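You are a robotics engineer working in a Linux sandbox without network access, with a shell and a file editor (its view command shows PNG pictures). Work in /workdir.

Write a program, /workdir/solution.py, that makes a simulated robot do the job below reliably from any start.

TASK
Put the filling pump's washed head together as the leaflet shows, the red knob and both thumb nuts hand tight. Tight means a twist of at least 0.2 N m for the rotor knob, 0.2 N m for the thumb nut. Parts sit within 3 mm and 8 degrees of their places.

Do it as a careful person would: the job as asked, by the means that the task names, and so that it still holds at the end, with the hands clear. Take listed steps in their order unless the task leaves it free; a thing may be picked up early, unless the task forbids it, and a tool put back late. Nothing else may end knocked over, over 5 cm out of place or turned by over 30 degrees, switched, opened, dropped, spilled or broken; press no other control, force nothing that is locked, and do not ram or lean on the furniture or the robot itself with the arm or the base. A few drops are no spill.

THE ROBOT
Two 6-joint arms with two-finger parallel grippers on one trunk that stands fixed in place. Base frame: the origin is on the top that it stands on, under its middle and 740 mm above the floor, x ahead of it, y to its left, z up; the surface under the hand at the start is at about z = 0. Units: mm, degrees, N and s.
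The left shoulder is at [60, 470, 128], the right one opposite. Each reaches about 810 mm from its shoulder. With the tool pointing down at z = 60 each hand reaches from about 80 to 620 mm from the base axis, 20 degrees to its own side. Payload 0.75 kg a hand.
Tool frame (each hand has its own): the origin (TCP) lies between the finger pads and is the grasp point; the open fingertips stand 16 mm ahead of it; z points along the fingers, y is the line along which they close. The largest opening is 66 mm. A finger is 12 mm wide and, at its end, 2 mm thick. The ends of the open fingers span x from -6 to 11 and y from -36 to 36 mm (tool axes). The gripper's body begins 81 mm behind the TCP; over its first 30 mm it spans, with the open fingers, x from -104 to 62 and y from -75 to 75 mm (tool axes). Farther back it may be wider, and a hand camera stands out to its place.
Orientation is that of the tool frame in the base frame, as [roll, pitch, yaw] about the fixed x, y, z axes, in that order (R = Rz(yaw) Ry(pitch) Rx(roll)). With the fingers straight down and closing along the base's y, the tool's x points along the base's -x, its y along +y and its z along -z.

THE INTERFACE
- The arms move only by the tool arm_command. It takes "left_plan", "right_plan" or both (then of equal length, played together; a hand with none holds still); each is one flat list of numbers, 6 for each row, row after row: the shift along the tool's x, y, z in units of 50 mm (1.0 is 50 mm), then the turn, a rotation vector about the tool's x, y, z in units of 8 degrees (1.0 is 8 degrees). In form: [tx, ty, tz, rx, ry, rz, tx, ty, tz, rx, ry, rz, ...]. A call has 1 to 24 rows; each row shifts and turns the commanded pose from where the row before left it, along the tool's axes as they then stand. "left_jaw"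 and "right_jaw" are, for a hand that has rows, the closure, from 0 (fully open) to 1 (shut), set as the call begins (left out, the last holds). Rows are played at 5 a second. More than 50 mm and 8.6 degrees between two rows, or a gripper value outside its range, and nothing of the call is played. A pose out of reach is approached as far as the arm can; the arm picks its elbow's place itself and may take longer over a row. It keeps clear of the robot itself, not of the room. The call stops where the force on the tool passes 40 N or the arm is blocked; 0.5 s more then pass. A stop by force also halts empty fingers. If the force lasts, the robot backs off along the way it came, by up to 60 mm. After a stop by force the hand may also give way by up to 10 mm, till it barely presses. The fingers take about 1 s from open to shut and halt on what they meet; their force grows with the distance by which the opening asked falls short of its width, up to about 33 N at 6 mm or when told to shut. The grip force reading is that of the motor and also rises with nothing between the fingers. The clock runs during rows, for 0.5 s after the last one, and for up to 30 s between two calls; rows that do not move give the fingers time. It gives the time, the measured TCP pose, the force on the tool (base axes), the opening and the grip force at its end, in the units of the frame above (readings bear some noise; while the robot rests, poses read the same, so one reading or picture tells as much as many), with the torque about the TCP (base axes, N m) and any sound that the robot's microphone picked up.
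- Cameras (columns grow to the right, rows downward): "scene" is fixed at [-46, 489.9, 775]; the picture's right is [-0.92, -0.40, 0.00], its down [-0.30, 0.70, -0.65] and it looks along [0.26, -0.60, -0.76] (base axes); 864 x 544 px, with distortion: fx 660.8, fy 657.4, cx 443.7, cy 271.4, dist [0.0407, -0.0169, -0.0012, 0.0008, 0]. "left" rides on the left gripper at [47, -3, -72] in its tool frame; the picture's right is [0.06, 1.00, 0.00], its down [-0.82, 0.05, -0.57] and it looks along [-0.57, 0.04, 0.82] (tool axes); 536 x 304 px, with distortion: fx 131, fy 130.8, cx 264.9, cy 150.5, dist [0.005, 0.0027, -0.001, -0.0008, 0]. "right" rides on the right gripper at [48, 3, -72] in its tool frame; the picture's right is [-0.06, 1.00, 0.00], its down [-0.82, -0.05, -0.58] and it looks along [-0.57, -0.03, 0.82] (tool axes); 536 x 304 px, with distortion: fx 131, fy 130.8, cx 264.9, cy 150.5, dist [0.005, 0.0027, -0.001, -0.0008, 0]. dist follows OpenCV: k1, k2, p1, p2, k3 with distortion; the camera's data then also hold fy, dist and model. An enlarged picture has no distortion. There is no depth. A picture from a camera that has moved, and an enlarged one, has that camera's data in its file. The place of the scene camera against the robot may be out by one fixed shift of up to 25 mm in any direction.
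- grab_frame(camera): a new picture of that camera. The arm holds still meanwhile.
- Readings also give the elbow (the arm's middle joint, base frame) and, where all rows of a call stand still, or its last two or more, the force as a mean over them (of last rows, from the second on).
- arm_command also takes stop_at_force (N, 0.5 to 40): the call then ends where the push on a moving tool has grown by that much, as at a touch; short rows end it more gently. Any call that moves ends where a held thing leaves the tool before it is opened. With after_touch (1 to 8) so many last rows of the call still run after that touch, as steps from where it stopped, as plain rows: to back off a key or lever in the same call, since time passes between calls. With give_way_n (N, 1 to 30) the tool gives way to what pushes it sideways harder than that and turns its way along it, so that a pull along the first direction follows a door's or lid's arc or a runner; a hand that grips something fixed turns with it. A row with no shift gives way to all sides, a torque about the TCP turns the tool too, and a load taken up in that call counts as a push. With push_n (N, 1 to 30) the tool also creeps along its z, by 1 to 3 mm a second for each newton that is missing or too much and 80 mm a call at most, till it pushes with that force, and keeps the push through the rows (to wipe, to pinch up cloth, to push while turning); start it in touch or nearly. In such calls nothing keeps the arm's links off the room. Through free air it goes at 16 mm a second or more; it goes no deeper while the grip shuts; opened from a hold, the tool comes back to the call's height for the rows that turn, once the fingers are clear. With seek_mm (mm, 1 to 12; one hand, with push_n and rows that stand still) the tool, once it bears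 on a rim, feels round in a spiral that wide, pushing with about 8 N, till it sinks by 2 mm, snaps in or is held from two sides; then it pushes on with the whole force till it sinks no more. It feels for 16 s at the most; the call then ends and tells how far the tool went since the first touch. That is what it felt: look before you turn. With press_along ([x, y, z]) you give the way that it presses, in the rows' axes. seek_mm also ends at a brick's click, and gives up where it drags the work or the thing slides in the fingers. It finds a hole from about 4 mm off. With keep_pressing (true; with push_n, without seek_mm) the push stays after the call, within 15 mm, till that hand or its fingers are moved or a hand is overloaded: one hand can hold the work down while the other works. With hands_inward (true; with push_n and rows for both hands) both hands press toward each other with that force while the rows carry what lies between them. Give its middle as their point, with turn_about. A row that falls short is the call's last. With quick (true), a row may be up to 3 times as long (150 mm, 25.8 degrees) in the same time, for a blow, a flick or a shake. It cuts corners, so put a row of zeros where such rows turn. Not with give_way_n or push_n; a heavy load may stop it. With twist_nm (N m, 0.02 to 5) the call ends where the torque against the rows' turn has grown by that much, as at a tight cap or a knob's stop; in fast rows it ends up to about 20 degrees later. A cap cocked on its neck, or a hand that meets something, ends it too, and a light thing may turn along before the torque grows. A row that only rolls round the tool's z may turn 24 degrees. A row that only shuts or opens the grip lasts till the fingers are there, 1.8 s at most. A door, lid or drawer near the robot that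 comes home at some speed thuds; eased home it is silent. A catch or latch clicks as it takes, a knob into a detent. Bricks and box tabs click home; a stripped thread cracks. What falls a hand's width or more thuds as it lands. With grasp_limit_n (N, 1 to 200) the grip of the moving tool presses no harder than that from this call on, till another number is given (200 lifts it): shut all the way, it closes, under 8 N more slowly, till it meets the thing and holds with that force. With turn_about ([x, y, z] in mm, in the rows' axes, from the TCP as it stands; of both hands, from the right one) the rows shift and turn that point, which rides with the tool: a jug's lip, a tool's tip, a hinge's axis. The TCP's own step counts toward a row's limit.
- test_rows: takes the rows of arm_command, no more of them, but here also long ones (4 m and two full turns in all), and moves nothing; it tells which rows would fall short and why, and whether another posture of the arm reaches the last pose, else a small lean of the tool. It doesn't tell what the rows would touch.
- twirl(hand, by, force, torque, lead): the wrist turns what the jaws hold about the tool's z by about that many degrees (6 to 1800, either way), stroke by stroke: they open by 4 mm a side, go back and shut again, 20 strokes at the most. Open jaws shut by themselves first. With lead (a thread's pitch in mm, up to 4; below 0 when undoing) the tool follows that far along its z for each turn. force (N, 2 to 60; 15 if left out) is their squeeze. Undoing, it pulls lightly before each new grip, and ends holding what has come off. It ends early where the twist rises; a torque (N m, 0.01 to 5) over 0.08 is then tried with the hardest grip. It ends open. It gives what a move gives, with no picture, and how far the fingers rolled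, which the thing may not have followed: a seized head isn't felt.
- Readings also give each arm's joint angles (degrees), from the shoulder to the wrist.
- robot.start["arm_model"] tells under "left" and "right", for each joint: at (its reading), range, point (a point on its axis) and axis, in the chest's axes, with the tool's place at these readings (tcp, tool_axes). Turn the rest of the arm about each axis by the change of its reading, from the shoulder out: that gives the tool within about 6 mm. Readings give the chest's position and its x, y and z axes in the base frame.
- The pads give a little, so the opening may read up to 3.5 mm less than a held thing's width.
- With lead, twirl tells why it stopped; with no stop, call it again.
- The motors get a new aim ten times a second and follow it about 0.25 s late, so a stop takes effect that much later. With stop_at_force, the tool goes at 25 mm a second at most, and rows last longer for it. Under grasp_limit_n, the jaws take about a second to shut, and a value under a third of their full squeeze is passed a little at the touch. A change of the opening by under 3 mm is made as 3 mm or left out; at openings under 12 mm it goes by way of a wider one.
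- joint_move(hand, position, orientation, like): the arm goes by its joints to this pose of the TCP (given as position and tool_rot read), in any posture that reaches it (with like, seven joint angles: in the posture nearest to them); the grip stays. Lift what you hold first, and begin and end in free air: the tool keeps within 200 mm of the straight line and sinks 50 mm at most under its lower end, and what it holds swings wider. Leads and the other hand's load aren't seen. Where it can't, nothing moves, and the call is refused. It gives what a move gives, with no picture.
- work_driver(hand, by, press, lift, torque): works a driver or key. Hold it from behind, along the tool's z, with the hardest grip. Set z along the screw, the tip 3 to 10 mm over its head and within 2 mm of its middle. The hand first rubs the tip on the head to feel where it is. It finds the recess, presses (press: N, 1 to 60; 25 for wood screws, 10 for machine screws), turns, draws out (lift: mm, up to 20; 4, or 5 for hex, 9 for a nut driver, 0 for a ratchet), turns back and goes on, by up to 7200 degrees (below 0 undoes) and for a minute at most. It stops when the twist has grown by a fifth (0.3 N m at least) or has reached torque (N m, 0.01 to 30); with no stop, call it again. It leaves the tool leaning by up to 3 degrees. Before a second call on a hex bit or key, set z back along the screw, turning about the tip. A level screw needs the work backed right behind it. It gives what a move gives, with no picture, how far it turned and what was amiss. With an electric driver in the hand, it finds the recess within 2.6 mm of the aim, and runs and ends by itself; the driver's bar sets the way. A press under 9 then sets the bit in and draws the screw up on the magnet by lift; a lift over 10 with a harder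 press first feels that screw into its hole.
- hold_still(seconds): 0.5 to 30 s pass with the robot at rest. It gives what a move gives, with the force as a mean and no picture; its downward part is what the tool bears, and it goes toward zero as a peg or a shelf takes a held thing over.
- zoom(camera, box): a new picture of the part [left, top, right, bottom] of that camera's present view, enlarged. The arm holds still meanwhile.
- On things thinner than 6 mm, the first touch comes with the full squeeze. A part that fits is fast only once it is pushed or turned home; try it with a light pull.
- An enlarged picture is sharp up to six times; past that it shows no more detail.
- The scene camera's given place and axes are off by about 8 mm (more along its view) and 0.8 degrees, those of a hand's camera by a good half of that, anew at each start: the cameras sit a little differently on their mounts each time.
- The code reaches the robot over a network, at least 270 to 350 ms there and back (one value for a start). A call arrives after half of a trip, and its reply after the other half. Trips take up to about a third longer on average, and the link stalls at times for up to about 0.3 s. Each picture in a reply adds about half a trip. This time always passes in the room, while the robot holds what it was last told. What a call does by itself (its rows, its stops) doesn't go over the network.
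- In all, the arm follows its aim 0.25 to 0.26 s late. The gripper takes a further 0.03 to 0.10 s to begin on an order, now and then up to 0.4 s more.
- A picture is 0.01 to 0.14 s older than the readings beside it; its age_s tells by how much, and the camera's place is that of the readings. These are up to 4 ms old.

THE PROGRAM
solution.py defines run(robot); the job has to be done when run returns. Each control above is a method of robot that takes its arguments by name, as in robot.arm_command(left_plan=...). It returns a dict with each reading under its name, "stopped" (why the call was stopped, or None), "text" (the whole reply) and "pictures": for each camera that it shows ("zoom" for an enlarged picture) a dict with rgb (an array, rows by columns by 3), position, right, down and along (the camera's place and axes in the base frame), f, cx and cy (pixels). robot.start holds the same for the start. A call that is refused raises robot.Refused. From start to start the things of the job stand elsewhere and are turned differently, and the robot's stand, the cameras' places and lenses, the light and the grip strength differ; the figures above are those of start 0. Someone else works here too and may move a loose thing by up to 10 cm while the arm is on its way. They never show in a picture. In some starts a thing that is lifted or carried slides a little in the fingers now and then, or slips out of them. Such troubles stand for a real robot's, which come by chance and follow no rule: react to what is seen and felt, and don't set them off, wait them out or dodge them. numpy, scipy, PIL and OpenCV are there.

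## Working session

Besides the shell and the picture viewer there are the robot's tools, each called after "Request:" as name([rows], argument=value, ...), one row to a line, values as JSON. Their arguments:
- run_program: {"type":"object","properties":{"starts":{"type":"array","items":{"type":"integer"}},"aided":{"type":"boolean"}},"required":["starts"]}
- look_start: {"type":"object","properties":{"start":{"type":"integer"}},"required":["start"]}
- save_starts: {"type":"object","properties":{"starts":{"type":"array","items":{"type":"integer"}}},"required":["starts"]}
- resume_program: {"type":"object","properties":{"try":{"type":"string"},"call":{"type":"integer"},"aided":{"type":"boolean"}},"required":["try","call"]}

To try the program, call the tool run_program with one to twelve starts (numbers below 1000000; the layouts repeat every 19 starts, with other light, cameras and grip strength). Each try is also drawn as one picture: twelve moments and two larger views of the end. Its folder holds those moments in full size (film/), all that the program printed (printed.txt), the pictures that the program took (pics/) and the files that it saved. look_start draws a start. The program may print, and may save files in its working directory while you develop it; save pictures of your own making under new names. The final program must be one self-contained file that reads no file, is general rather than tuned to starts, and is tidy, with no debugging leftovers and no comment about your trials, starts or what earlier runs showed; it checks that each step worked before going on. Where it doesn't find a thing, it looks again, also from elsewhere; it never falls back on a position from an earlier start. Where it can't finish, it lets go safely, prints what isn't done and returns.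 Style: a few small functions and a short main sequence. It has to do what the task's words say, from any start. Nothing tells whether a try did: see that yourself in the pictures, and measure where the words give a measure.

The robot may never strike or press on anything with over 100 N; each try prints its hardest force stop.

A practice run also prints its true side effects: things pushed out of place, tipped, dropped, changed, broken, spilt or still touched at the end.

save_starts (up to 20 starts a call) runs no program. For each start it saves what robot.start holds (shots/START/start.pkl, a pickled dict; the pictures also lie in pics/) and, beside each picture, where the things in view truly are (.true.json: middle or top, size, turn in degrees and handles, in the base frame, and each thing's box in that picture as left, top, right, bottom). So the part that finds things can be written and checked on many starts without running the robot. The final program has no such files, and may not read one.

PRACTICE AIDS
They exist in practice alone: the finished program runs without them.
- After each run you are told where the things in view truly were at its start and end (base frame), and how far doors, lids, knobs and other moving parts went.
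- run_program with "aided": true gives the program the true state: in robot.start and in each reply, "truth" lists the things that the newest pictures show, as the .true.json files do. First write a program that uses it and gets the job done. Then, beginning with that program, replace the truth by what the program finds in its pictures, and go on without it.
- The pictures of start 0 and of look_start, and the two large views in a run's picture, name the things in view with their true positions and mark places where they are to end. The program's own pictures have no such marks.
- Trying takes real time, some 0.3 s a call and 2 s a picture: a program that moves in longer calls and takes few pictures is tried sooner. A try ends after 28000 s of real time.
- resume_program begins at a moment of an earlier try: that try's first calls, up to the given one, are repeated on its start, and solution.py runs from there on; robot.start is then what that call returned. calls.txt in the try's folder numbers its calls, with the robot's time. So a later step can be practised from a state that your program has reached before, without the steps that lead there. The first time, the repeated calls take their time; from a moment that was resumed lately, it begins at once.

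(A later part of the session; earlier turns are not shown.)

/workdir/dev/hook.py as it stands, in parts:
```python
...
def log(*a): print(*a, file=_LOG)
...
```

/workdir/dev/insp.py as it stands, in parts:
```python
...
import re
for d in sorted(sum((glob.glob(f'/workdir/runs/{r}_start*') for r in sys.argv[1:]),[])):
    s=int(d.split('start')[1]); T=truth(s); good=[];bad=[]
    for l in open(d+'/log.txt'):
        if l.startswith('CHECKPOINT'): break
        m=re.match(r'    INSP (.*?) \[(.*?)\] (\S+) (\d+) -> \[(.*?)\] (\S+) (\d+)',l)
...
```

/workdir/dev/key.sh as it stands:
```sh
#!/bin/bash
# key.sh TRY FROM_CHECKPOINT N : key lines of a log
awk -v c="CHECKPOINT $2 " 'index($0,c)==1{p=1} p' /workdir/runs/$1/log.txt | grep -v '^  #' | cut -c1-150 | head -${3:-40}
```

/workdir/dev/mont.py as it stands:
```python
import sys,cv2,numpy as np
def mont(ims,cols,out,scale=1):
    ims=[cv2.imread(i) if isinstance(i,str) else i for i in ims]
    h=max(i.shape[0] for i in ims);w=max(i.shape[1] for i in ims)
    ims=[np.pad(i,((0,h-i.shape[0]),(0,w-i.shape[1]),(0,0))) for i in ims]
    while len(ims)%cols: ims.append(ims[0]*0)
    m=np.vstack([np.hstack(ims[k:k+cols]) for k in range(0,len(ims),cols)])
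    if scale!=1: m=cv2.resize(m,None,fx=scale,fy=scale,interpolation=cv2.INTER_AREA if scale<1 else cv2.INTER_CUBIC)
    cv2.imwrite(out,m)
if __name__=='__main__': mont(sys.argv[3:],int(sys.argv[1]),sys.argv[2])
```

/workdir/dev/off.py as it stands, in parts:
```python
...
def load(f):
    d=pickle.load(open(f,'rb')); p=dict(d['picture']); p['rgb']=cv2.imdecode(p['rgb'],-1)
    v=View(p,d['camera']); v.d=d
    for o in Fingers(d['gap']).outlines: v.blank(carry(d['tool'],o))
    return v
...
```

View /tmp/m.png

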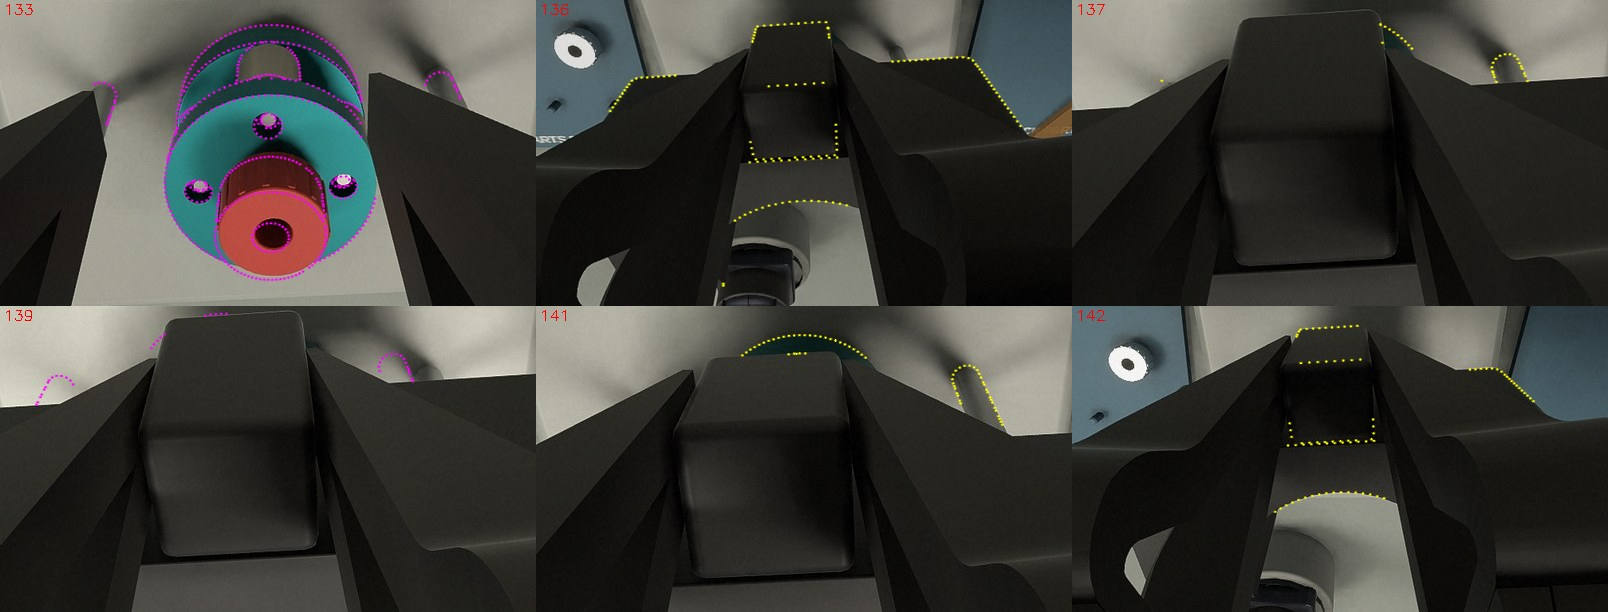

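```bash
cd /workdir/dev; cat > grips.py <<'E'
from off import *
import re
for kind,ckn in (('TRACK',7),('COVER',8)):
  out=[]
  for d in sorted(sum((glob.glob(f'/workdir/runs/{r}_start*') for r in sys.argv[1:]),[])):
    try: st=pickle.load(open(f'{d}/ck_{ckn}.pkl','rb'))
    except OSError: continue
    txt=open(d+'/log.txt').read().split(f'CHECKPOINT {ckn} ')[1].split('CHECKPOINT')[0]
    a=txt.split('    lined')[0]; n=int(re.findall(rf'v(\d+) {kind}',a)[-1]); v=pickle.load(open(f'{d}/v{n:03}.pkl','rb'))
    over=(v['tool'][:3,0]@st['pump'][:3,1])<0
    out.append((bool(over),f"{d[-11:].strip('/').replace('start','')}{v['side'][0]}:{txt.count('    lined')}/{txt.count('SOUGHT')}",d,n))
  for o in (True,False): print(kind,'camera over body' if o else 'camera behind tab',*[t for a,t,_,_ in out if a==o])
  print([(d[-11:],n) for a,t,d,n in out if a][-3:])
E
python3 grips.py 020 021 022 025; sed -n '700,728p' ../runs/025_start35/log.txt | cut -c1-150
```

```text
TRACK camera over body 020_3r:5/4 021_27r:1/0 025_19r:1/0 025_24r:1/0
TRACK camera behind tab 020_13r:1/0 020_2r:1/0 021_19r:4/3 021_23r:1/0 021_25r:1/1 021_26r:3/3 021_29r:1/1 021_30r:1/0 021_36r:1/0 021_37r:1/0 022_9r:1/0 025_20r:1/1 025_23r:1/0 025_26r:1/0 025_28r:3/2 025_31r:10/9 025_33r:3/3 025_34r:1/0 025_35r:1/0
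[('021_start27', 91), ('025_start19', 140), ('025_start24', 135)]
COVER camera over body 020_13r:1/0 020_3r:1/0 021_25r:1/0 021_27r:1/0 021_30r:1/0 022_9r:1/0 025_23r:1/0 025_24r:1/0 025_33r:1/0 025_35r:1/0
COVER camera behind tab 020_2r:1/0 021_19r:1/0 021_23r:1/0 021_26r:1/0 021_29r:1/0 021_36r:1/0 021_37r:1/1 025_19r:1/1 025_20r:1/1 025_26r:1/0 025_28r:1/0 025_31r:1/0 025_34r:2/1
[('025_start24', 143), ('025_start33', 147), ('025_start35', 166)]
  #549 766.2  R=5 | [286.4, -47.4, 188.5] F [1.3, 1.5, -5.6] M [0.2, -0.21, -0.02] g 28.6 0.1  
  #550 767.2 joint hand=right position=[286.47541828143034, -46.97230849040971, 202.58161388011044] orientation=[-176.2134880871974, 1.383509985174851
    v137 Group 0.55 at [226.8 -45.3  94.2] tilt 0.2 yaw -88.3
    pump right [-0. -0. -0.] 0.3 z -0.1
    v138 TRACK 0.74 at [255.2 -44.2  85.2] tilt 0.7 yaw -88.0
  CHECK track (array([ 0.3, -0.3,  0. ]), np.float64(0.74), np.float64(0.7))
  FITTED track 767.2
CHECKPOINT 8 call 552 t 767.2
===== cover 767.2
  plan right 0 0.1 final
  #555 775.0  R=24 R_jaw=0.32 | [141.4, -313.6, 70.8] F [0.5, 0.8, 4.0] M [-0.16, 0.04, 0.07] g 44.5 0.1  
  #556 776.1  R=1 R_jaw=0.32 | [141.7, -312.9, 59.2] F [1.1, 0.4, 4.7] M [-0.29, 0.07, 0.04] g 44.5 0.0  
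    v139 COVER 0.71 at [ 118.  -329.7   19. ] tilt 0.4 yaw -57.4
    INSP cover [ 117.4 -329.6   17.7] 0.72 0 -> [ 118.  -329.7   19. ] 0.71 0
  plan right 0 -1.0 final
  pick [ 118.  -329.7   19. ] 0 truth ([117.0, -327.0, 19.0], 0, -58.0)
  #559 778.4  R=2 R_jaw=0.32 | [142.1, -312.8, 45.0] F [0.3, 1.1, 5.6] M [-0.24, 0.1, 0.03] g 44.5 0.0  
  #560 779.5  R=1 | [141.4, -314.0, 37.4] F [0.1, 0.6, 3.8] M [-0.01, 0.04, -0.05] g 44.5 0.1  
  #561 780.6  R=1 | [141.4, -314.7, 31.3] F [-0.6, -0.5, 4.7] M [-0.24, 0.18, 0.0] g 44.5 0.1  
  #562 782.0  R=2 grasp_limit_n=200 R_jaw=1.0 | [141.3, -315.0, 30.8] F [-1.1, -2.0, 6.7] M [0.09, 0.0, -0.02] g 34.9 33.1  
  #563 783.6  R=3 | [139.7, -314.3, 65.9] F [0.3, 2.4, -15.0] M [0.85, -0.29, -0.11] g 35.2 33.2  
    v140 COVER 0.71 at [ 117.5 -329.3   49.5] tilt 11.1 yaw -58.0
    held [0.  0.2 0.8] [11.   2.1  0.2] 35.2
  #566 787.7  R=11 | [264.2, -47.5, 183.0] F [3.0, 4.3, 3.5] M [-0.26, 0.1, 0.04] g 35.4 33.6  
  #567 788.9  R=2 | [266.4, -47.7, 166.6] F [2.4, 2.3, 7.3] M [-0.39, 0.32, 0.1] g 35.4 32.6  
    v141 COVER 0.82 at [233.5 -46.8 144. ] tilt 16.5 yaw -87.5
    held [ 0.2 -0.1  0.2] [27.2  3.7  0.4] 35.4
    v142 Group 0.53 at [247.  -44.3  94.2] tilt 0.2 yaw -86.4
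    pump right [ 0.3 -0.1  0. ] 1.9 z -0.1
```

```bash
cd /workdir; python3 dev/mont.py 3 /tmp/m.png runs/025_start19/v{135,140,141}.jpg runs/025_start24/v{143,144}.jpg $(dev/key.sh 025_start34 8 30 | grep -m1 Group | awk '{printf "runs/025_start34/v%03d.jpg", substr($1,2)}'); dev/key.sh 025_start28 4 110 | grep -v '^    v' | cut -c1-125 | head -40
```

```text
CHECKPOINT 4 call 265 t 360.4
===== roller 360.4
    INSP roller [348.6 176.5  10.9] 0.47 86 -> [350.6 176.    7.6] 0.45 86
    INSP roller [ 51.1 172.4   5.5] 0.59 86 -> [ 51.  171.5  -1.8] 0.51 84
    INSP roller [ 72.1 194.2  10.7] 0.46 86 -> [ 79.3 190.7   5.3] 0.4 90
    INSP roller [ 211.2 -156.2   11.7] 0.52 87 -> [ 210.9 -157.5    9.8] 0.48 88
    INSP roller [ 230.3 -154.8   13.5] 0.5 91 -> [ 228.3 -153.8   15.5] 0.5 87
    INSP roller [  97.3 -156.6   11.4] 0.47 90 -> [ 102.2 -151.3   19.8] 0.37 91
    INSP roller [ 71.7 161.3  14.4] 0.46 97 -> [ 72.6 157.9  20.7] 0.38 98
    INSP roller [445.4 -56.3  10. ] 0.51 88 -> [443.2 -55.5  13.5] 0.38 87
    INSP roller [437.8 -37.7  13.4] 0.48 2 -> [437.9 -37.8  11.4] 0.47 24
    INSP roller [ 50.1 172.2   8.8] 0.62 86 -> [ 51.  172.4   6.2] 0.47 86
    INSP roller [ 387.9 -235.8   10.8] 0.47 92 -> [ 376.7 -226.     9.6] 0.33 112
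    INSP roller [ 374.4 -222.3   12.2] 0.46 90 -> [ 373.  -222.5   15.9] 0.43 86
    INSP roller [ 471.  -213.5   11.3] 0.56 89 -> [ 472.9 -211.4   14.9] 0.47 87
    INSP roller [437.4  32.5  10.7] 0.54 90 -> [437.3  33.1  10.1] 0.39 90
    INSP roller [  71.2 -218.3   10.8] 0.47 91 -> [  75.1 -219.2   11.8] 0.43 90
  TROUBLE no roller was found
    pump right [-0.2  0.9  0. ] 0.3 z 0.1
    pump right [-0.5 -0.5  0. ] 0.6 z 0.1
  CHECK roller None
    INSP roller [348.2 176.5  11.6] 0.48 86 -> [350.9 175.9   6.8] 0.43 86
    INSP roller [ 49.9 173.7   9.5] 0.69 91 -> [ 50.  174.1  10.7] 0.81 92
    INSP roller [ 71.9 194.2  11. ] 0.46 89 -> [ 72.3 194.4   3.5] 0.27 89
  plan left 40 11.1 [225.7  19.   62.7]
    INSP roller [ 50.  174.1  10.7] 0.81 92 -> [ 47.9 171.8   9.6] 0.49 89
  plan left 40 10.5 [225.7  19.   62.7]
  pick [ 47.9 171.8   9.6] 89 truth ([50.0, 174.0, 8.0], 90, 85.0)
    held [-0.3 -0.  -1.2] [-0.4 -1.1  0.1] 14.9
    held [-0.4 -0.  -0.4] [-0.5 -1.3  0.1] 14.9
  plan right 10 2.6 final
  plan right 10 1.5 final
  pick [225.6  19.   74.5] 1 truth ([226.0, 20.0, 72.0], 0, 115.0)
    held [-1.6 -1.6  1.2] [ 0.1 -0.1 -0.3] 14.9
    held [-1.5 -1.5  1.1] [ 0.4 -0.2 -0.3] 14.9
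    pump right [-0.4  0.7  0. ] -1.0 z 0.1
    held [-1.5 -1.5  1.1] [ 0.4 -0.2 -0.3] 14.9
    pump right [-0.1  0.2  0. ] -0.0 z 0.1
    lined [-0.2  0.5 33.2] turn [-0.   0.1  0.5]
    lowered True [ 0.6 -0.7  1.3] turn [-0.5 -0.2  0.1]
```

View /tmp/m.png

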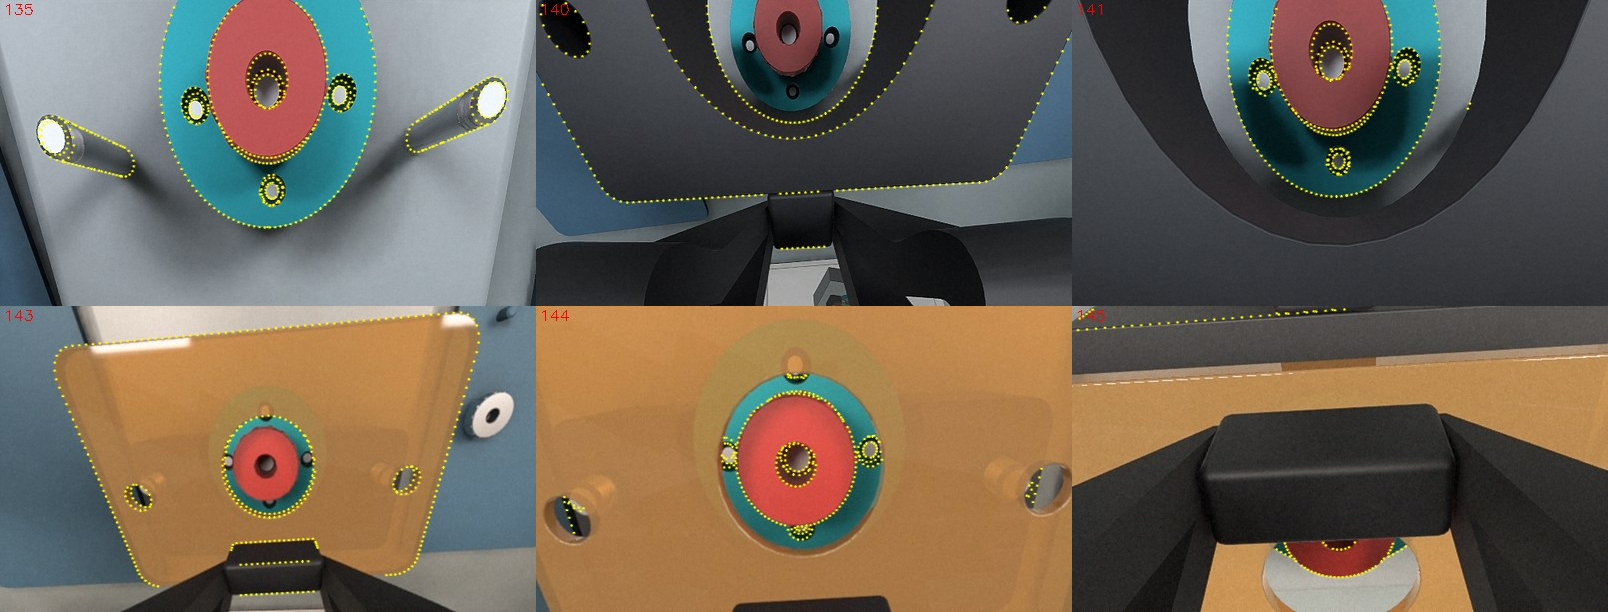

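```bash
cd /workdir; f=runs/025_start28/log.txt; python3 dev/mont.py 3 /tmp/m.png $(grep -B1 -E 'INSP roller \[ *(4[6-9]|5[0-3])\.[0-9 ]* +17' $f | grep -o '^    v[0-9]*' | awk '{printf "runs/025_start28/v%03d.jpg ", substr($1,2)}'); grep -B1 -E 'INSP roller \[ *(4[6-9]|5[0-3])\.[0-9 ]* +17' $f | grep '^    v' | cut -c1-90
```

```text
    v60 ROLLER 0.53 at [ 51.1 171.1  -3.6] tilt 84.4 yaw -3.0
    v98 ROLLER 0.51 at [ 51.  171.5  -1.8] tilt 84.3 yaw -6.5
    v113 ROLLER 0.47 at [ 51.  172.4   6.2] tilt 85.9 yaw -6.1
    v136 ROLLER 0.81 at [ 50.  174.1  10.7] tilt 92.0 yaw 85.8
    v138 ROLLER 0.49 at [ 47.9 171.8   9.6] tilt 89.4 yaw 85.0
```

View /tmp/m.png

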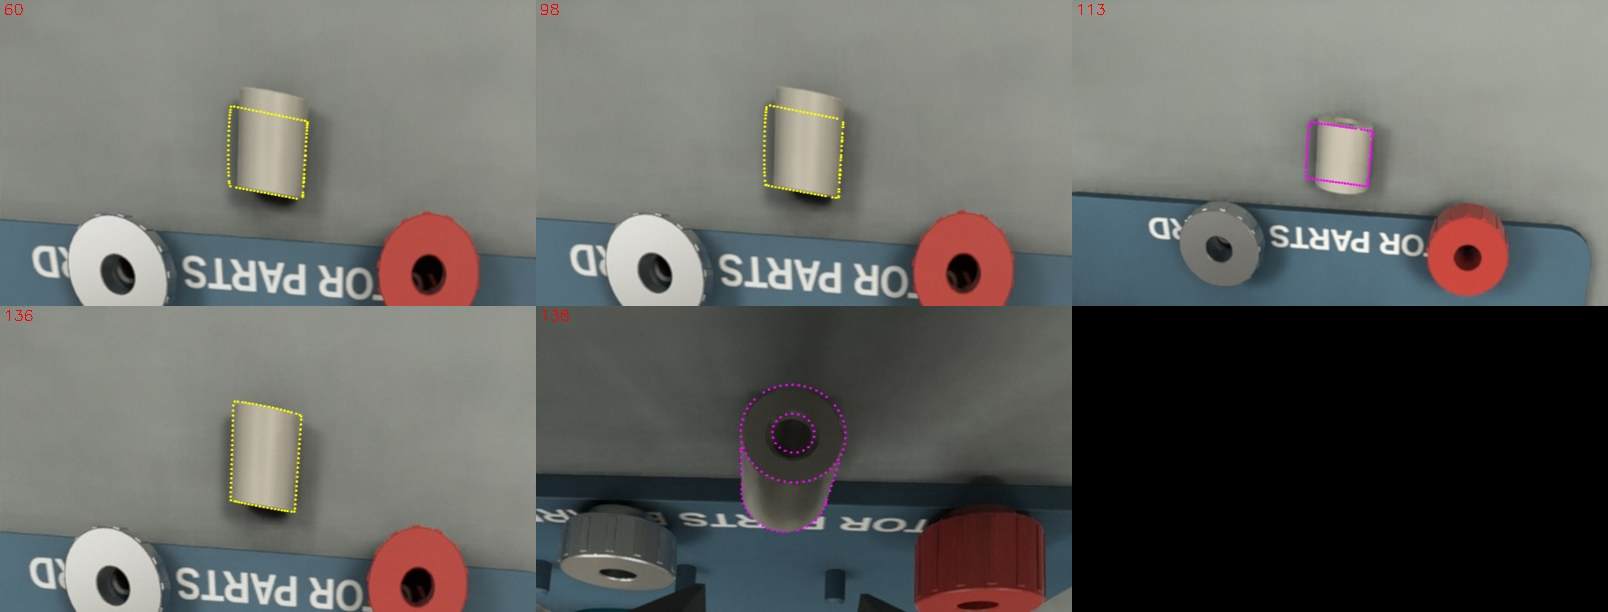

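```bash
cd /workdir; wc -l dev/p*.py dev/hook.py; cat dev/p1_geo.py dev/p2_arm.py
```

```text
  344 dev/p1_geo.py
  202 dev/p2_arm.py
   88 dev/p3_parts.py
   69 dev/p4_find.py
   53 dev/p5_search.py
  106 dev/p6_plan.py
  121 dev/p7_cell.py
  314 dev/p8_work.py
   27 dev/pumpfit.py
  119 dev/hook.py
 1443 total
"""Puts the filling pump's head together: rotor, four rollers, disc, knob, track, cover, two thumb nuts.

Things are found by fitting the edges of simple solid models to enlarged pictures. Each arm is first
calibrated on its own fingers and on the pump. Poses are 4x4 matrices; units are mm and degrees.
"""
from contextlib import suppress
from dataclasses import dataclass, replace
from functools import lru_cache
from itertools import product

import cv2
import numpy as np
from numpy.lib.stride_tricks import sliding_window_view
from scipy.optimize import least_squares
from scipy.spatial.transform import Rotation

inv, norm = np.linalg.inv, np.linalg.norm
UP = np.array([0.0, 0.0, 1.0])


class Trouble(Exception):
    """A step that did not work."""


# ---------------------------------------------------------------- poses

def pose(at=(0, 0, 0), turn=(0, 0, 0)):
    """A pose from a place and a rotation vector."""
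    T = np.eye(4)
    T[:3, :3] = cv2.Rodrigues(np.radians(np.array(turn, float)))[0]
    T[:3, 3] = at
    return T


def about(axis, angle):
    return pose(turn=np.eye(3)["xyz".index(axis)] * angle)


def turn_of(T):
    return np.degrees(cv2.Rodrigues(np.ascontiguousarray(T[:3, :3]))[0][:, 0])


def tilt_of(T):
    return np.degrees(np.arccos(np.clip(T[2, 2], -1, 1)))


def carry(T, points):
    return np.asarray(points, float) @ T[:3, :3].T + T[:3, 3]


def moved(T, shift=(0, 0, 0), turn=(0, 0, 0), pivot=None):
    """T turned about a point (its own origin by default) and shifted, in the outer axes."""
    pivot = T[:3, 3] if pivot is None else np.asarray(pivot)
    return pose(pivot + shift, turn) @ pose(-pivot) @ T


def swing(a, b):
    """The shortest rotation vector that takes direction a to direction b."""
    axis = np.cross(a, b)
    return np.degrees(np.arctan2(norm(axis), a @ b)) * axis / (norm(axis) + 1e-12)


def wrap(angle, period=360):
    return (angle + period / 2) % period - period / 2


DOWN = about("y", 180)


# ---------------------------------------------------------------- solid models

def box(hx, hy, r=0.01, x=0, y=0, bevel=0):
    return (x, y, hx, hy, r, bevel)


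def disc(r, x=0, y=0, bevel=0):
    return (x, y, r, r, r, bevel)


def outside(shape, p):
    """Signed distance of points from a rounded rectangle."""
    x, y, hx, hy, r, _ = shape
    a, b = np.abs(p[..., 0] - x) - hx + r, np.abs(p[..., 1] - y) - hy + r
    return np.hypot(np.maximum(a, 0), np.maximum(b, 0)) + np.minimum(np.maximum(a, b), 0) - r


def section(loops, p, under_top=9.0):
    """Signed distance of points from an outline with holes, whose top edges may be bevelled."""
    d = outside(loops[0], p) + np.maximum(loops[0][5] - under_top, 0)
    for hole in loops[1:]:
        d = np.maximum(d, np.maximum(hole[5] - under_top, 0) - outside(hole, p))
    return d


def rim(shape, step):
    """Points round a rounded rectangle, and the outward normals there."""
    x, y, hx, hy, r, _ = shape
    a = (np.arange(4)[:, None] + np.linspace(0, 1, 17)).ravel() * np.pi / 2
    n = np.c_[np.cos(a), np.sin(a)]
    p = np.repeat([[1, 1], [-1, 1], [-1, -1], [1, -1]], 17, 0) * [hx - r, hy - r] + r * n + [x, y]
    ring = np.c_[p, n][np.arange(69) % 68]
    s = np.r_[0, np.cumsum(norm(np.diff(ring[:, :2], axis=0), axis=1))]
    count = max(16, round(s[-1] / step))
    out = np.stack([np.interp((np.arange(count) + 0.5) * s[-1] / count, s, c) for c in ring.T], 1)
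    return out[:, :2], out[:, 2:]


class Model:
    """A thing made of upright prisms, each given as (bottom, top, outline, holes...)."""

    def __init__(self, solids, step=1.5):
        self.solids, self.walls, rims = solids, [], []
        for z0, z1, *loops in solids:
            for k, shape in enumerate(loops):
                p, n = rim(shape, step)
                keep = np.abs(section(loops, p)) < 0.1
                p, n, bevel = p[keep], n[keep], shape[5]
                for z, out in [(z0, 0), (z1 - bevel, 0)] + [(z1, bevel if k else -bevel)] * (bevel > 0):
                    rims.append(np.c_[p + out * n, np.full(len(p), z), -n[:, 1], n[:, 0], np.zeros(len(p))])
            if z1 - z0 > 3:
                heights = np.linspace(z0 + 0.7, z1 - 0.7 - loops[0][5], int((z1 - z0) / step) + 1)
                self.walls.append((loops[0], heights))
        self.rims = np.vstack(rims)
        self.points = self.rims[:, :3]
        self.middle = (self.points.min(0) + self.points.max(0)) / 2
        self.radius = norm(self.points - self.middle, axis=1).max()

    def distance(self, p):
        """Roughly how far points lie outside the thing."""
        return np.min([np.maximum(section(loops, p), np.maximum(z0 - p[..., 2], p[..., 2] - z1))
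                       for z0, z1, *loops in self.solids], 0)

    def edges(self, eye):
        """Points and directions of the rims, and of the walls' outlines as seen from eye."""
        out = [self.rims]
        for (x, y, hx, hy, r, _), z in self.walls:
            corners = np.array([[1, 1], [-1, 1], [-1, -1], [1, -1]]) * [hx - r, hy - r] + [x, y]
            if r > 0.9:
                d = eye[:2] - corners
                toward = np.arctan2(d[:, 1], d[:, 0])
                off = wrap(toward - toward[0], 2 * np.pi)
                ends = [off.argmin(), off.argmax()]
                a = toward[ends] + np.arccos(np.minimum(r / (norm(d[ends], axis=1) + 1e-9), 1)) * [1, -1]
                corners = corners[ends] + r * np.c_[np.cos(a), np.sin(a)]
            line = np.zeros((len(corners), len(z), 6))
            line[..., :2], line[..., 2], line[..., 5] = corners[:, None], z, 1
            out.append(line.reshape(-1, 6))
        return np.vstack(out)

    def hides(self, points, eye):
        """Which of the points the thing hides from eye (all in its own frame)."""
        hidden = np.zeros(len(points), bool)
        ray = eye - points
        ray = ray / norm(ray, axis=1)[:, None] + 1e-9
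        for z0, z1, *loops in self.solids:
            x, y, hx, hy = loops[0][:4]
            a, b = ([x - hx, y - hy, z0] - points) / ray, ([x + hx, y + hy, z1] - points) / ray
            enter, leave = np.maximum(np.minimum(a, b).max(1), 0.3), np.maximum(a, b).min(1)
            i = np.flatnonzero((leave > enter + 0.05) & ~hidden)
            if len(i):
                t = enter[i, None] + (leave - enter)[i, None] * np.linspace(0.02, 0.98, 9)
                p = points[i, None] + t[..., None] * ray[i, None]
                hidden[i] = (section(loops, p, z1 - p[..., 2]) < -0.12).any(1)
        return hidden


class Group:
    """Several models, each at its own pose, that are fitted as one."""

    def __init__(self, members):
        self.members = members
        self.points = np.vstack([carry(X, model.points) for model, X in members])
        self.middle = (self.points.min(0) + self.points.max(0)) / 2

    def edges(self, eye):
        parts = [(model.edges(carry(inv(X), eye)), X) for model, X in self.members]
        return np.vstack([np.c_[carry(X, e[:, :3]), e[:, 3:] @ X[:3, :3].T] for e, X in parts])

    def hides(self, points, eye):
        return np.any([model.hides(carry(inv(X), points), carry(inv(X), eye)) for model, X in self.members], 0)


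class Fingers:
    """The outline of both fingers as the hand's camera sees it, in the tool's frame."""
    OUTLINE = np.array([[18, 125, -35], [18, 25.2, -35], [15.2, 18.25, -20], [8.5, 1.6, 16], [8.5, 0, 16],
                        [-1.4, 0, 16], [-14.6, 3.6, -20], [-33, 8.6, -70], [-33, 125, -70]])
    middle = np.array([0, 0, 16])

    def __init__(self, gap):
        self.outlines = [(self.OUTLINE + [0, gap / 2, 0]) * [1, side, 1] for side in (1, -1)]

    def edges(self, eye):
        t = np.linspace(0.05, 0.95, 20)[:, None]
        return np.vstack([np.c_[a + t * (b - a), np.tile((b - a) / norm(b - a), (len(t), 1))]
                          for line in self.outlines for a, b in line[[[2, 3], [4, 5], [5, 6]]]])

    def hides(self, points, eye):
        return np.zeros(len(points), bool)


# ---------------------------------------------------------------- fitting models to pictures

FAINT = 0.012  # the change of log brightness per pixel at which an edge begins to count


def sample(image, pixels, mode=cv2.INTER_LINEAR):
    return cv2.remap(image, pixels.astype(np.float32), None, mode)


def camera_of(picture):
    T = pose(picture["position"])
    T[:3, :3] = Rotation.from_matrix(np.array([picture[k] for k in ("right", "down", "along")]).T).as_matrix()
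    return T


class View:
    """An enlarged picture, with the pose of its camera."""

    def __init__(self, picture, camera):
        self.rgb, self.camera, self.maps = picture["rgb"], camera, {}
        self.f, self.centre = picture["f"], np.array([picture["cx"], picture["cy"]])
        self.tone = cv2.GaussianBlur(np.log(self.rgb.astype(np.float32) + 30), (0, 0), 0.8)
        self.free = np.zeros(self.rgb.shape[:2], np.uint8)
        self.free[3:-3, 3:-3] = 1

    def pixel(self, points):
        p = (points - self.camera[:3, 3]) @ self.camera[:3, :3]
        return self.f * p[..., :2] / np.maximum(p[..., 2:], 1) + self.centre

    def scale(self, point):
        """Pixels to the millimetre at that point."""
        return self.f / max((point - self.camera[:3, 3]) @ self.camera[:3, 2], 1)

    def shift(self, point, pixels):
        """The step that moves a point by so many pixels: a level one, unless the camera sees it from the side."""
        old = point - self.camera[:3, 3]
        new = old + self.camera[:3, :2] @ pixels / self.scale(point)
        return new * (old[2] / new[2] if new[2] < -0.3 * norm(new) else 1) - old

    def shows(self, points):
        return sample(self.free, self.pixel(points).reshape(1, -1, 2), cv2.INTER_NEAREST)[0] > 0

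    def blank(self, outline):
        corners = [np.int32(self.pixel(outline))]
        cv2.polylines(cv2.fillPoly(self.free, corners, 0), corners, True, 0, 9)

    def in_sight(self, points, blockers):
        """The numbers of the points that nothing hides."""
        i = np.flatnonzero(self.shows(points))
        for model, X in blockers:
            i = i[~model.hides(carry(inv(X), points[i]), carry(inv(X), self.camera[:3, 3]))]
        return i

    def contour(self, model, X, blockers=()):
        """The edge points of a thing at X that should be in sight, with their pixels and normals."""
        edges = model.edges(carry(inv(X), self.camera[:3, 3]))
        P = carry(X, edges[:, :3])
        i = self.in_sight(P, [(model, X), *blockers])
        cells = self.pixel(P[i]) // max(self.scale(carry(X, model.middle)), 2)
        i = i[np.unique(cells @ [1, 9999], return_index=True)[1]]
        uv = self.pixel(P[i])
        along = self.pixel(P[i] + edges[i, 3:] @ X[:3, :3].T * 0.1) - uv
        return edges[i, :3], uv, along[:, ::-1] * [1, -1] / (norm(along, axis=1)[:, None] + 1e-9)

    def peaks(self, uv, n, reach):
        """Offset and weight of each edge met within reach pixels across each contour point."""
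        line = uv[:, None] + np.arange(-reach - 2, reach + 3)[:, None] * n[:, None]
        tone = sum(sample(self.tone, line + k * n[:, None, ::-1] * [1, -1]) for k in (-1.5, 0, 1.5)) / 3
        slope = norm(tone[:, 2:] - tone[:, :-2], axis=2) / 2 * sample(self.free, line[:, 1:-1], cv2.INTER_NEAREST)
        a, b, c = slope[:, :-2], slope[:, 1:-1], slope[:, 2:]
        at = np.arange(-reach, reach + 1) + np.clip((c - a) / (2 * (2 * b - a - c) + 1e-9), -0.5, 0.5)
        return at, ((b >= a) & (b > c)) * b ** 2 / (b ** 2 + (2 * FAINT) ** 2)

    def edge_maps(self, shrink):
        """The picture's edges sorted into 12 directions, at a smaller scale and spread out a little."""
        if shrink not in self.maps:
            small = cv2.resize(self.tone, None, fx=1 / shrink, fy=1 / shrink, interpolation=cv2.INTER_AREA)
            gx, gy = (cv2.Scharr(small, cv2.CV_32F, *d) / 32 for d in ((1, 0), (0, 1)))
            xx, yy, xy = (gx * gx).sum(2), (gy * gy).sum(2), (gx * gy).sum(2)
            angle, power = np.arctan2(2 * xy, xx - yy), xx + yy
            power = power / (power + 0.5 * cv2.blur(power, (7, 7)) + FAINT ** 2)
            power *= cv2.resize(self.free, power.shape[::-1], interpolation=cv2.INTER_NEAREST)
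            maps = np.stack([power * np.exp(5 * (np.cos(angle - k * np.pi / 6) - 1)) for k in range(12)])
            self.maps[shrink] = np.float32([cv2.GaussianBlur(m, (0, 0), 0.8) for m in maps - maps.mean(0)])
        return self.maps[shrink]


def refine(view, model, X, blockers, slack, reach):
    """Fit a thing's edges to the picture, within about slack (shift, height, tilt, yaw) of X.

    Gives its pose and the share of its edges that agree with the picture."""
    prior, total = 1 / np.repeat(slack, [2, 1, 2, 1]) ** 2, np.zeros(6)
    for width in reach:
        P, uv, n = view.contour(model, X, blockers)
        if len(P) < 15:
            return X, 0.0
        at, weight = view.peaks(uv, n, width + 1)
        middle = carry(X, model.middle)
        J = np.stack([((view.pixel(carry(moved(X, d[:3], d[3:], middle), P)) - uv) * n).sum(1) / 0.05
                      for d in np.eye(6) * 0.05], 1)
        step, rows = np.zeros(6), np.arange(len(P))
        for sigma in np.geomspace(width * 0.6, max(width * 0.2, 0.7), 5):
            w = weight * np.exp(-0.5 * ((at - (J @ step)[:, None]) / sigma) ** 2)
            best = w.argmax(1)
            w = w[rows, best]
            A = J.T * w / (4 * sigma ** 2)
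            step = np.linalg.solve(A @ J + np.diag(prior), A @ at[rows, best] - prior * total)
        X, total = moved(X, step[:3], step[3:], middle), total + step
    return X, w.sum() / (len(w) + 5)


def match(view, model, guesses, reach, grain=0.7, blockers=(), slack=(8, 8, 8, 8), keep=4, places=1):
    """Slide each guess over the picture by up to reach mm and refine the likeliest, which are to be spread over
    so many places. Gives the fits, best first."""
    scale = np.median([view.scale(carry(X, model.middle)) for X in guesses])
    shrink = int(np.clip(round(scale * grain), 1, 12))
    r = min(int(reach * scale / shrink) + 1, 60)
    padded = np.pad(view.edge_maps(shrink), ((0, 0), (r, r + 1), (r, r + 1)))
    windows, found = sliding_window_view(padded, (2 * r + 1, 2 * r + 1), (1, 2)), []
    for X in guesses:
        _, uv, n = view.contour(model, X, blockers)
        if len(uv) < 15:
            continue
        u, v = ((uv + 0.5) / shrink).astype(int).T
        k = np.round(np.arctan2(n[:, 1], n[:, 0]) * 12 / np.pi).astype(int) % 12
        score, middle = windows[k, v, u].sum(0) / (len(k) + 20), carry(X, model.middle)
        for _ in range(places + 1):
            _, top, _, at = cv2.minMaxLoc(score)
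            cv2.circle(score, at, 4 * places, -1, -1)
            found.append((top, X, middle, (np.array(at) - r) * shrink))
    fits, tried = [], []
    for _, X, middle, slide in sorted(found, key=lambda f: -f[0]):
        shift = view.shift(middle, slide)
        if len(tried) < keep and sum(norm(middle + shift - place) < 15 for place in tried) < keep / places:
            tried.append(middle + shift)
            fits.append(refine(view, model, moved(X, shift), blockers, slack, (3 * shrink + 2, 2 * shrink + 1, 4, 3)))
    return sorted(fits, key=lambda f: -f[1]) or [(guesses[0], 0.0)]


def spread(X, shifts=(0,), heights=(0,), yaws=(0,), pivot=None):
    """Guesses round the pose X."""
    return [moved(X, (x, y, z), UP * yaw, pivot) for x, y, z, yaw in product(shifts, shifts, heights, yaws)]


# ---------------------------------------------------------------- the arms

UPPER_ARM, FOREARM, HAND = 305.9, 300.0, 199.7
JOINT_RANGE = np.array([[-170, -88, 14, -150, 18, -168], [170, 80, 164, 150, 123, 168]])
LAG = np.array([0.12, 0.65, 0.4, 0.2, 0.22, 0.15])  # how far a joint's command has to lead before it follows
TRAVEL_HEIGHT = 200


def forward(shoulder, q):
    """The tool's pose at these angles of waist, shoulder, elbow, forearm roll, wrist pitch and wrist roll."""
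    T = pose(shoulder, UP * q[0]) @ about("y", q[1]) @ pose(UP * UPPER_ARM, (0, q[2], 0))
    return T @ pose(UP * FOREARM, UP * q[3]) @ about("y", q[4]) @ about("z", q[5]) @ pose(UP * HAND)


def joints(shoulder, T, least_bend=0):
    """The joint angles for a pose of the tool; where it is out of reach, the elbow keeps the least bend."""
    x, y, z = T[:3, 3] - HAND * T[:3, 2] - shoulder
    cosine = (x * x + y * y + z * z - UPPER_ARM ** 2 - FOREARM ** 2) / (2 * UPPER_ARM * FOREARM)
    elbow = np.arccos(min(cosine, np.cos(np.radians(least_bend))))
    lift = np.arctan2(np.hypot(x, y), z) - np.arctan2(FOREARM * np.sin(elbow), UPPER_ARM + FOREARM * np.cos(elbow))
    q = np.degrees([np.arctan2(y, x), lift, elbow])
    W = (about("z", q[0]) @ about("y", q[1] + q[2])).T @ T
    return np.r_[q, np.degrees([np.arctan2(W[1, 2], W[0, 2]), np.arccos(W[2, 2]), np.arctan2(W[2, 1], -W[2, 0])])]


def lifted(T):
    return moved(T, UP * max(TRAVEL_HEIGHT - T[2, 3], 0))


class Arm:
    """One arm with its hand and camera. Its poses are true ones: the joints' zero errors are taken out."""

    def __init__(self, robot, side):
        self.robot, self.side, self.sign = robot, side, 1 if side == "left" else -1
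        self.shoulder = np.array([60, 470 * self.sign, 128])
        self.note(robot.start)
        self.zero_error, self.aim, self.lag = np.zeros(6), self.reading, np.array([-LAG, LAG])
        self.lens = robot.start["pictures"][side]
        given = inv(self.tool) @ camera_of(self.lens)
        self.given_mount = moved(given, np.array([47.5, -2.7 * self.sign, -71]) - given[:3, 3])
        self.camera_bias = self.lens["position"] - (self.tool @ self.given_mount)[:3, 3]
        self.mount = self.given_mount

    def note(self, reply):
        T = pose(reply[self.side + "_position"])
        T[:3, :3] = Rotation.from_euler("xyz", reply[self.side + "_tool_rot"], degrees=True).as_matrix()
        self.reading, self.gap = joints(self.shoulder, T), reply[self.side + "_finger_gap"]
        self.reply = reply

    @property
    def tool(self):
        return forward(self.shoulder, self.reading + self.zero_error)

    @property
    def twist(self):
        """The torque with which the wrist turns what it holds clockwise."""
        return -forward(self.shoulder, self.reading)[:3, 2] @ self.reply[self.side + "_torque"]

    def command(self, rows, gap=None, **options):
        if gap is not None:
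            options[self.side + "_jaw"] = float(np.clip(1 - gap / 66, 0, 1))
        for i in range(0, len(rows), 24):
            self.note(self.robot.arm_command(**{self.side + "_plan": np.ravel(rows[i:i + 24]).tolist()}, **options))
            why = self.reply["stopped"] or "out of reach" in self.reply["text"] and f"the {self.side} arm fell short"
            if why:
                self.relax()
                raise Trouble(why)

    def relax(self):
        """Command the pose that holds the hand where it is, so that the commanded pose is known again."""
        self.aim = self.reading + self.lag.mean(0) - self.sag(self.reading)
        T = forward(self.shoulder, self.aim)
        angles = Rotation.from_matrix(T[:3, :3]).as_euler("xyz", degrees=True)
        with suppress(self.robot.Refused):
            self.note(self.robot.joint_move(hand=self.side, position=T[:3, 3].tolist(), orientation=angles.tolist(),
                                            like=self.reply[self.side + "_joint angles"]))

    def sag(self, q):
        """How far the arm's weight takes the joints past their command."""
        reach = UPPER_ARM * np.sin(np.radians(q[1])) + FOREARM * np.sin(np.radians(q[1] + q[2]))
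        return np.array([0, (reach - 200) / 320, 0.5, 0, 0, 0])

    def rows(self, aims):
        """The rows that lead from the first of these joint angles through the others."""
        path = [forward(self.shoulder, q) for q in aims]
        return np.array([np.r_[S[:3, 3] / 50, turn_of(S) / 8] for S in inv(path[:-1]) @ path[1:]])

    def goal(self, T, on_the_way=False):
        """The joints' readings at a pose."""
        return np.clip(joints(self.shoulder, T, JOINT_RANGE[0, 2] + 10 * on_the_way), *JOINT_RANGE) - self.zero_error

    def passes(self, *poses):
        """Whether the arm could go through these poses without meeting the robot's body."""
        way = np.array([self.aim] + [self.goal(T, T is not poses[-1]) for T in poses])
        s = np.r_[0, np.cumsum(norm(np.diff(way, axis=0) * [3, 3, 3, 1, 1, 1], axis=1) + 1)]
        at = np.union1d(s, np.linspace(0, s[-1], 25 - len(poses)))
        rows = self.rows(np.transpose([np.interp(at, s, angles) for angles in way.T]))
        return "body" not in self.robot.test_rows(**{self.side + "_plan": rows.ravel().tolist()})["text"]

    def route(self, *poses):
        """A way up and across from which the arm can go down through these poses, or None."""
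        ends = [lifted(self.tool), lifted(poses[0])]
        detour = [moved(T, (230, 230 * self.sign, TRAVEL_HEIGHT + HAND) - carry(T, -HAND * UP)) for T in ends]
        return next((way for way in (ends, [ends[0], *detour, ends[1]]) if self.passes(*way, *poses)), None)

    def reaches(self, T):
        """Whether the robot's body leaves room for the hand at and round a pose."""
        wrist = carry(T, -HAND * UP)
        if min(norm((wrist - stand)[:2]) for stand in (self.shoulder, UP)) > 230:
            return True
        return bool(self.route(T, *spread(T, (-7, 7), (-6,))))

    def move(self, *poses, step=45, gap=None):
        """Go through these poses by the joints, step mm to a row, with each joint led by its lag."""
        q, rows = self.reading, []
        for T in poses:
            goal = self.goal(T, T is not poses[-1])
            way = np.clip((goal - q) / 0.12, -1, 1)
            lead = self.lag.mean(0) + way * np.diff(self.lag, axis=0)[0] / 2
            for count in range(int(norm((T - forward(self.shoulder, q + self.zero_error))[:3, 3]) / (step + 8)) + 1, 200):
                aims = [a + lead - self.sag(a) for a in np.linspace(q, goal, count + 1)[1:]]
                steps = self.rows([self.aim, *aims])
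                if norm(steps[:, :3], axis=1).max() < 0.98 and norm(steps[:, 3:], axis=1).max() < 1.05:
                    break
            rows += list(steps)
            q, self.aim = goal, aims[-1]
        self.command(rows, gap)
        if step < 10:
            learnt = self.lag + np.array([1 - way, 1 + way]) * np.clip(goal - self.reading, -LAG, LAG) / 4
            self.lag = np.clip(learnt, [-2 * LAG, -0.3 * LAG], [0.3 * LAG, 2 * LAG])

    def settle(self, T, across, along, tries):
        """Go to a pose close by, and again until the hand has really got there."""
        for _ in range(tries):
            miss = (self.tool - T)[:3, 3]
            if norm(miss[:2]) < across and abs(miss[2]) < along and norm(turn_of(inv(T) @ self.tool)) < 0.8:
                break
            self.move(T, step=6)

    def near(self, T):
        return norm((self.tool - T)[:3, 3]) < 25 and norm(turn_of(inv(T) @ self.tool)) < 25

    def travel(self, T, gap=None):
        """Go up, across and down to a pose, the last stretch slowly."""
        if not self.near(T):
            way = self.route(T) or [lifted(self.tool), lifted(T)]
            self.move(*way, moved(T, UP * np.clip(TRAVEL_HEIGHT - T[2, 3], 0, 12)), gap=gap)
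            if T[2, 3] >= TRAVEL_HEIGHT:
                return
        self.move(T, step=6, gap=gap)

    def rise(self, by):
        self.move(moved(self.tool, UP * 12), moved(self.tool, UP * by), step=10)

    def park(self):
        spot = pose((300, 400 * self.sign, TRAVEL_HEIGHT)) @ DOWN
        if not self.near(spot):
            self.travel(spot)

    def grip(self, gap, force=200):
        self.command(np.zeros((2, 6)), gap, grasp_limit_n=force)

    def roll(self, to, step=22, **options):
        """Turn the wrist alone to that angle. Tells whether it got there without being stopped."""
        angle = to - self.aim[5]
        count, self.aim = int(abs(angle) / step) + 1, np.r_[self.aim[:5], to]
        with suppress(Trouble):
            self.command([[0, 0, 0, 0, 0, angle / count / 8]] * count, **options)
            return True
        return False

    def look(self, points, margin=10):
        """An enlarged picture that takes in these points, with the fingers blanked out."""
        p = carry(inv(self.tool @ self.mount), points)
        depth = np.maximum(p[:, 2:], 20)
        uv = self.lens["f"] * p[:, :2] / depth + [self.lens["cx"], self.lens["cy"]]
        size, pad = np.array(self.lens["rgb"].shape[1::-1]), self.lens["f"] * margin / depth
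        low, high = np.clip([(uv - pad).min(0), (uv + pad).max(0)], 0, size)
        half = size / 2 * np.clip(((high - low) / size).max(), 1 / 6, 0.6)
        centre = np.clip((low + high) / 2, half, size - half)
        corners = np.r_[centre - half, centre + half].round().astype(int).tolist()
        picture = self.robot.zoom(camera=self.side, box=corners)["pictures"]["zoom"]
        self.reading = joints(self.shoulder, moved(camera_of(picture), -self.camera_bias) @ inv(self.given_mount))
        view = View(picture, self.tool @ self.mount)
        if self.mount is not self.given_mount:
            for outline in Fingers(self.gap).outlines:
                view.blank(carry(self.tool, outline))
        return view

    def find_fingers(self):
        """Find where the camera really sits on the hand."""
        for yaw in (30, -30, 60):
            view = self.look(carry(self.tool, [[5, 45, 16], [5, -45, 16], [-14, 0, -20]]), 12)
            guesses = spread(self.tool, (-12, -4, 4, 12), range(-18, 19, 3))
            X, score = match(view, Fingers(self.gap), guesses, 6, 1.0, slack=(20, 20, 0.3, 0.3), keep=10)[0]
            if score > 0.75:
                self.mount = inv(X) @ view.camera
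                return
            self.move(pose((220, 260 * self.sign, 260), UP * yaw) @ DOWN)
        raise Trouble(f"the {self.side} camera doesn't show the fingers")
```

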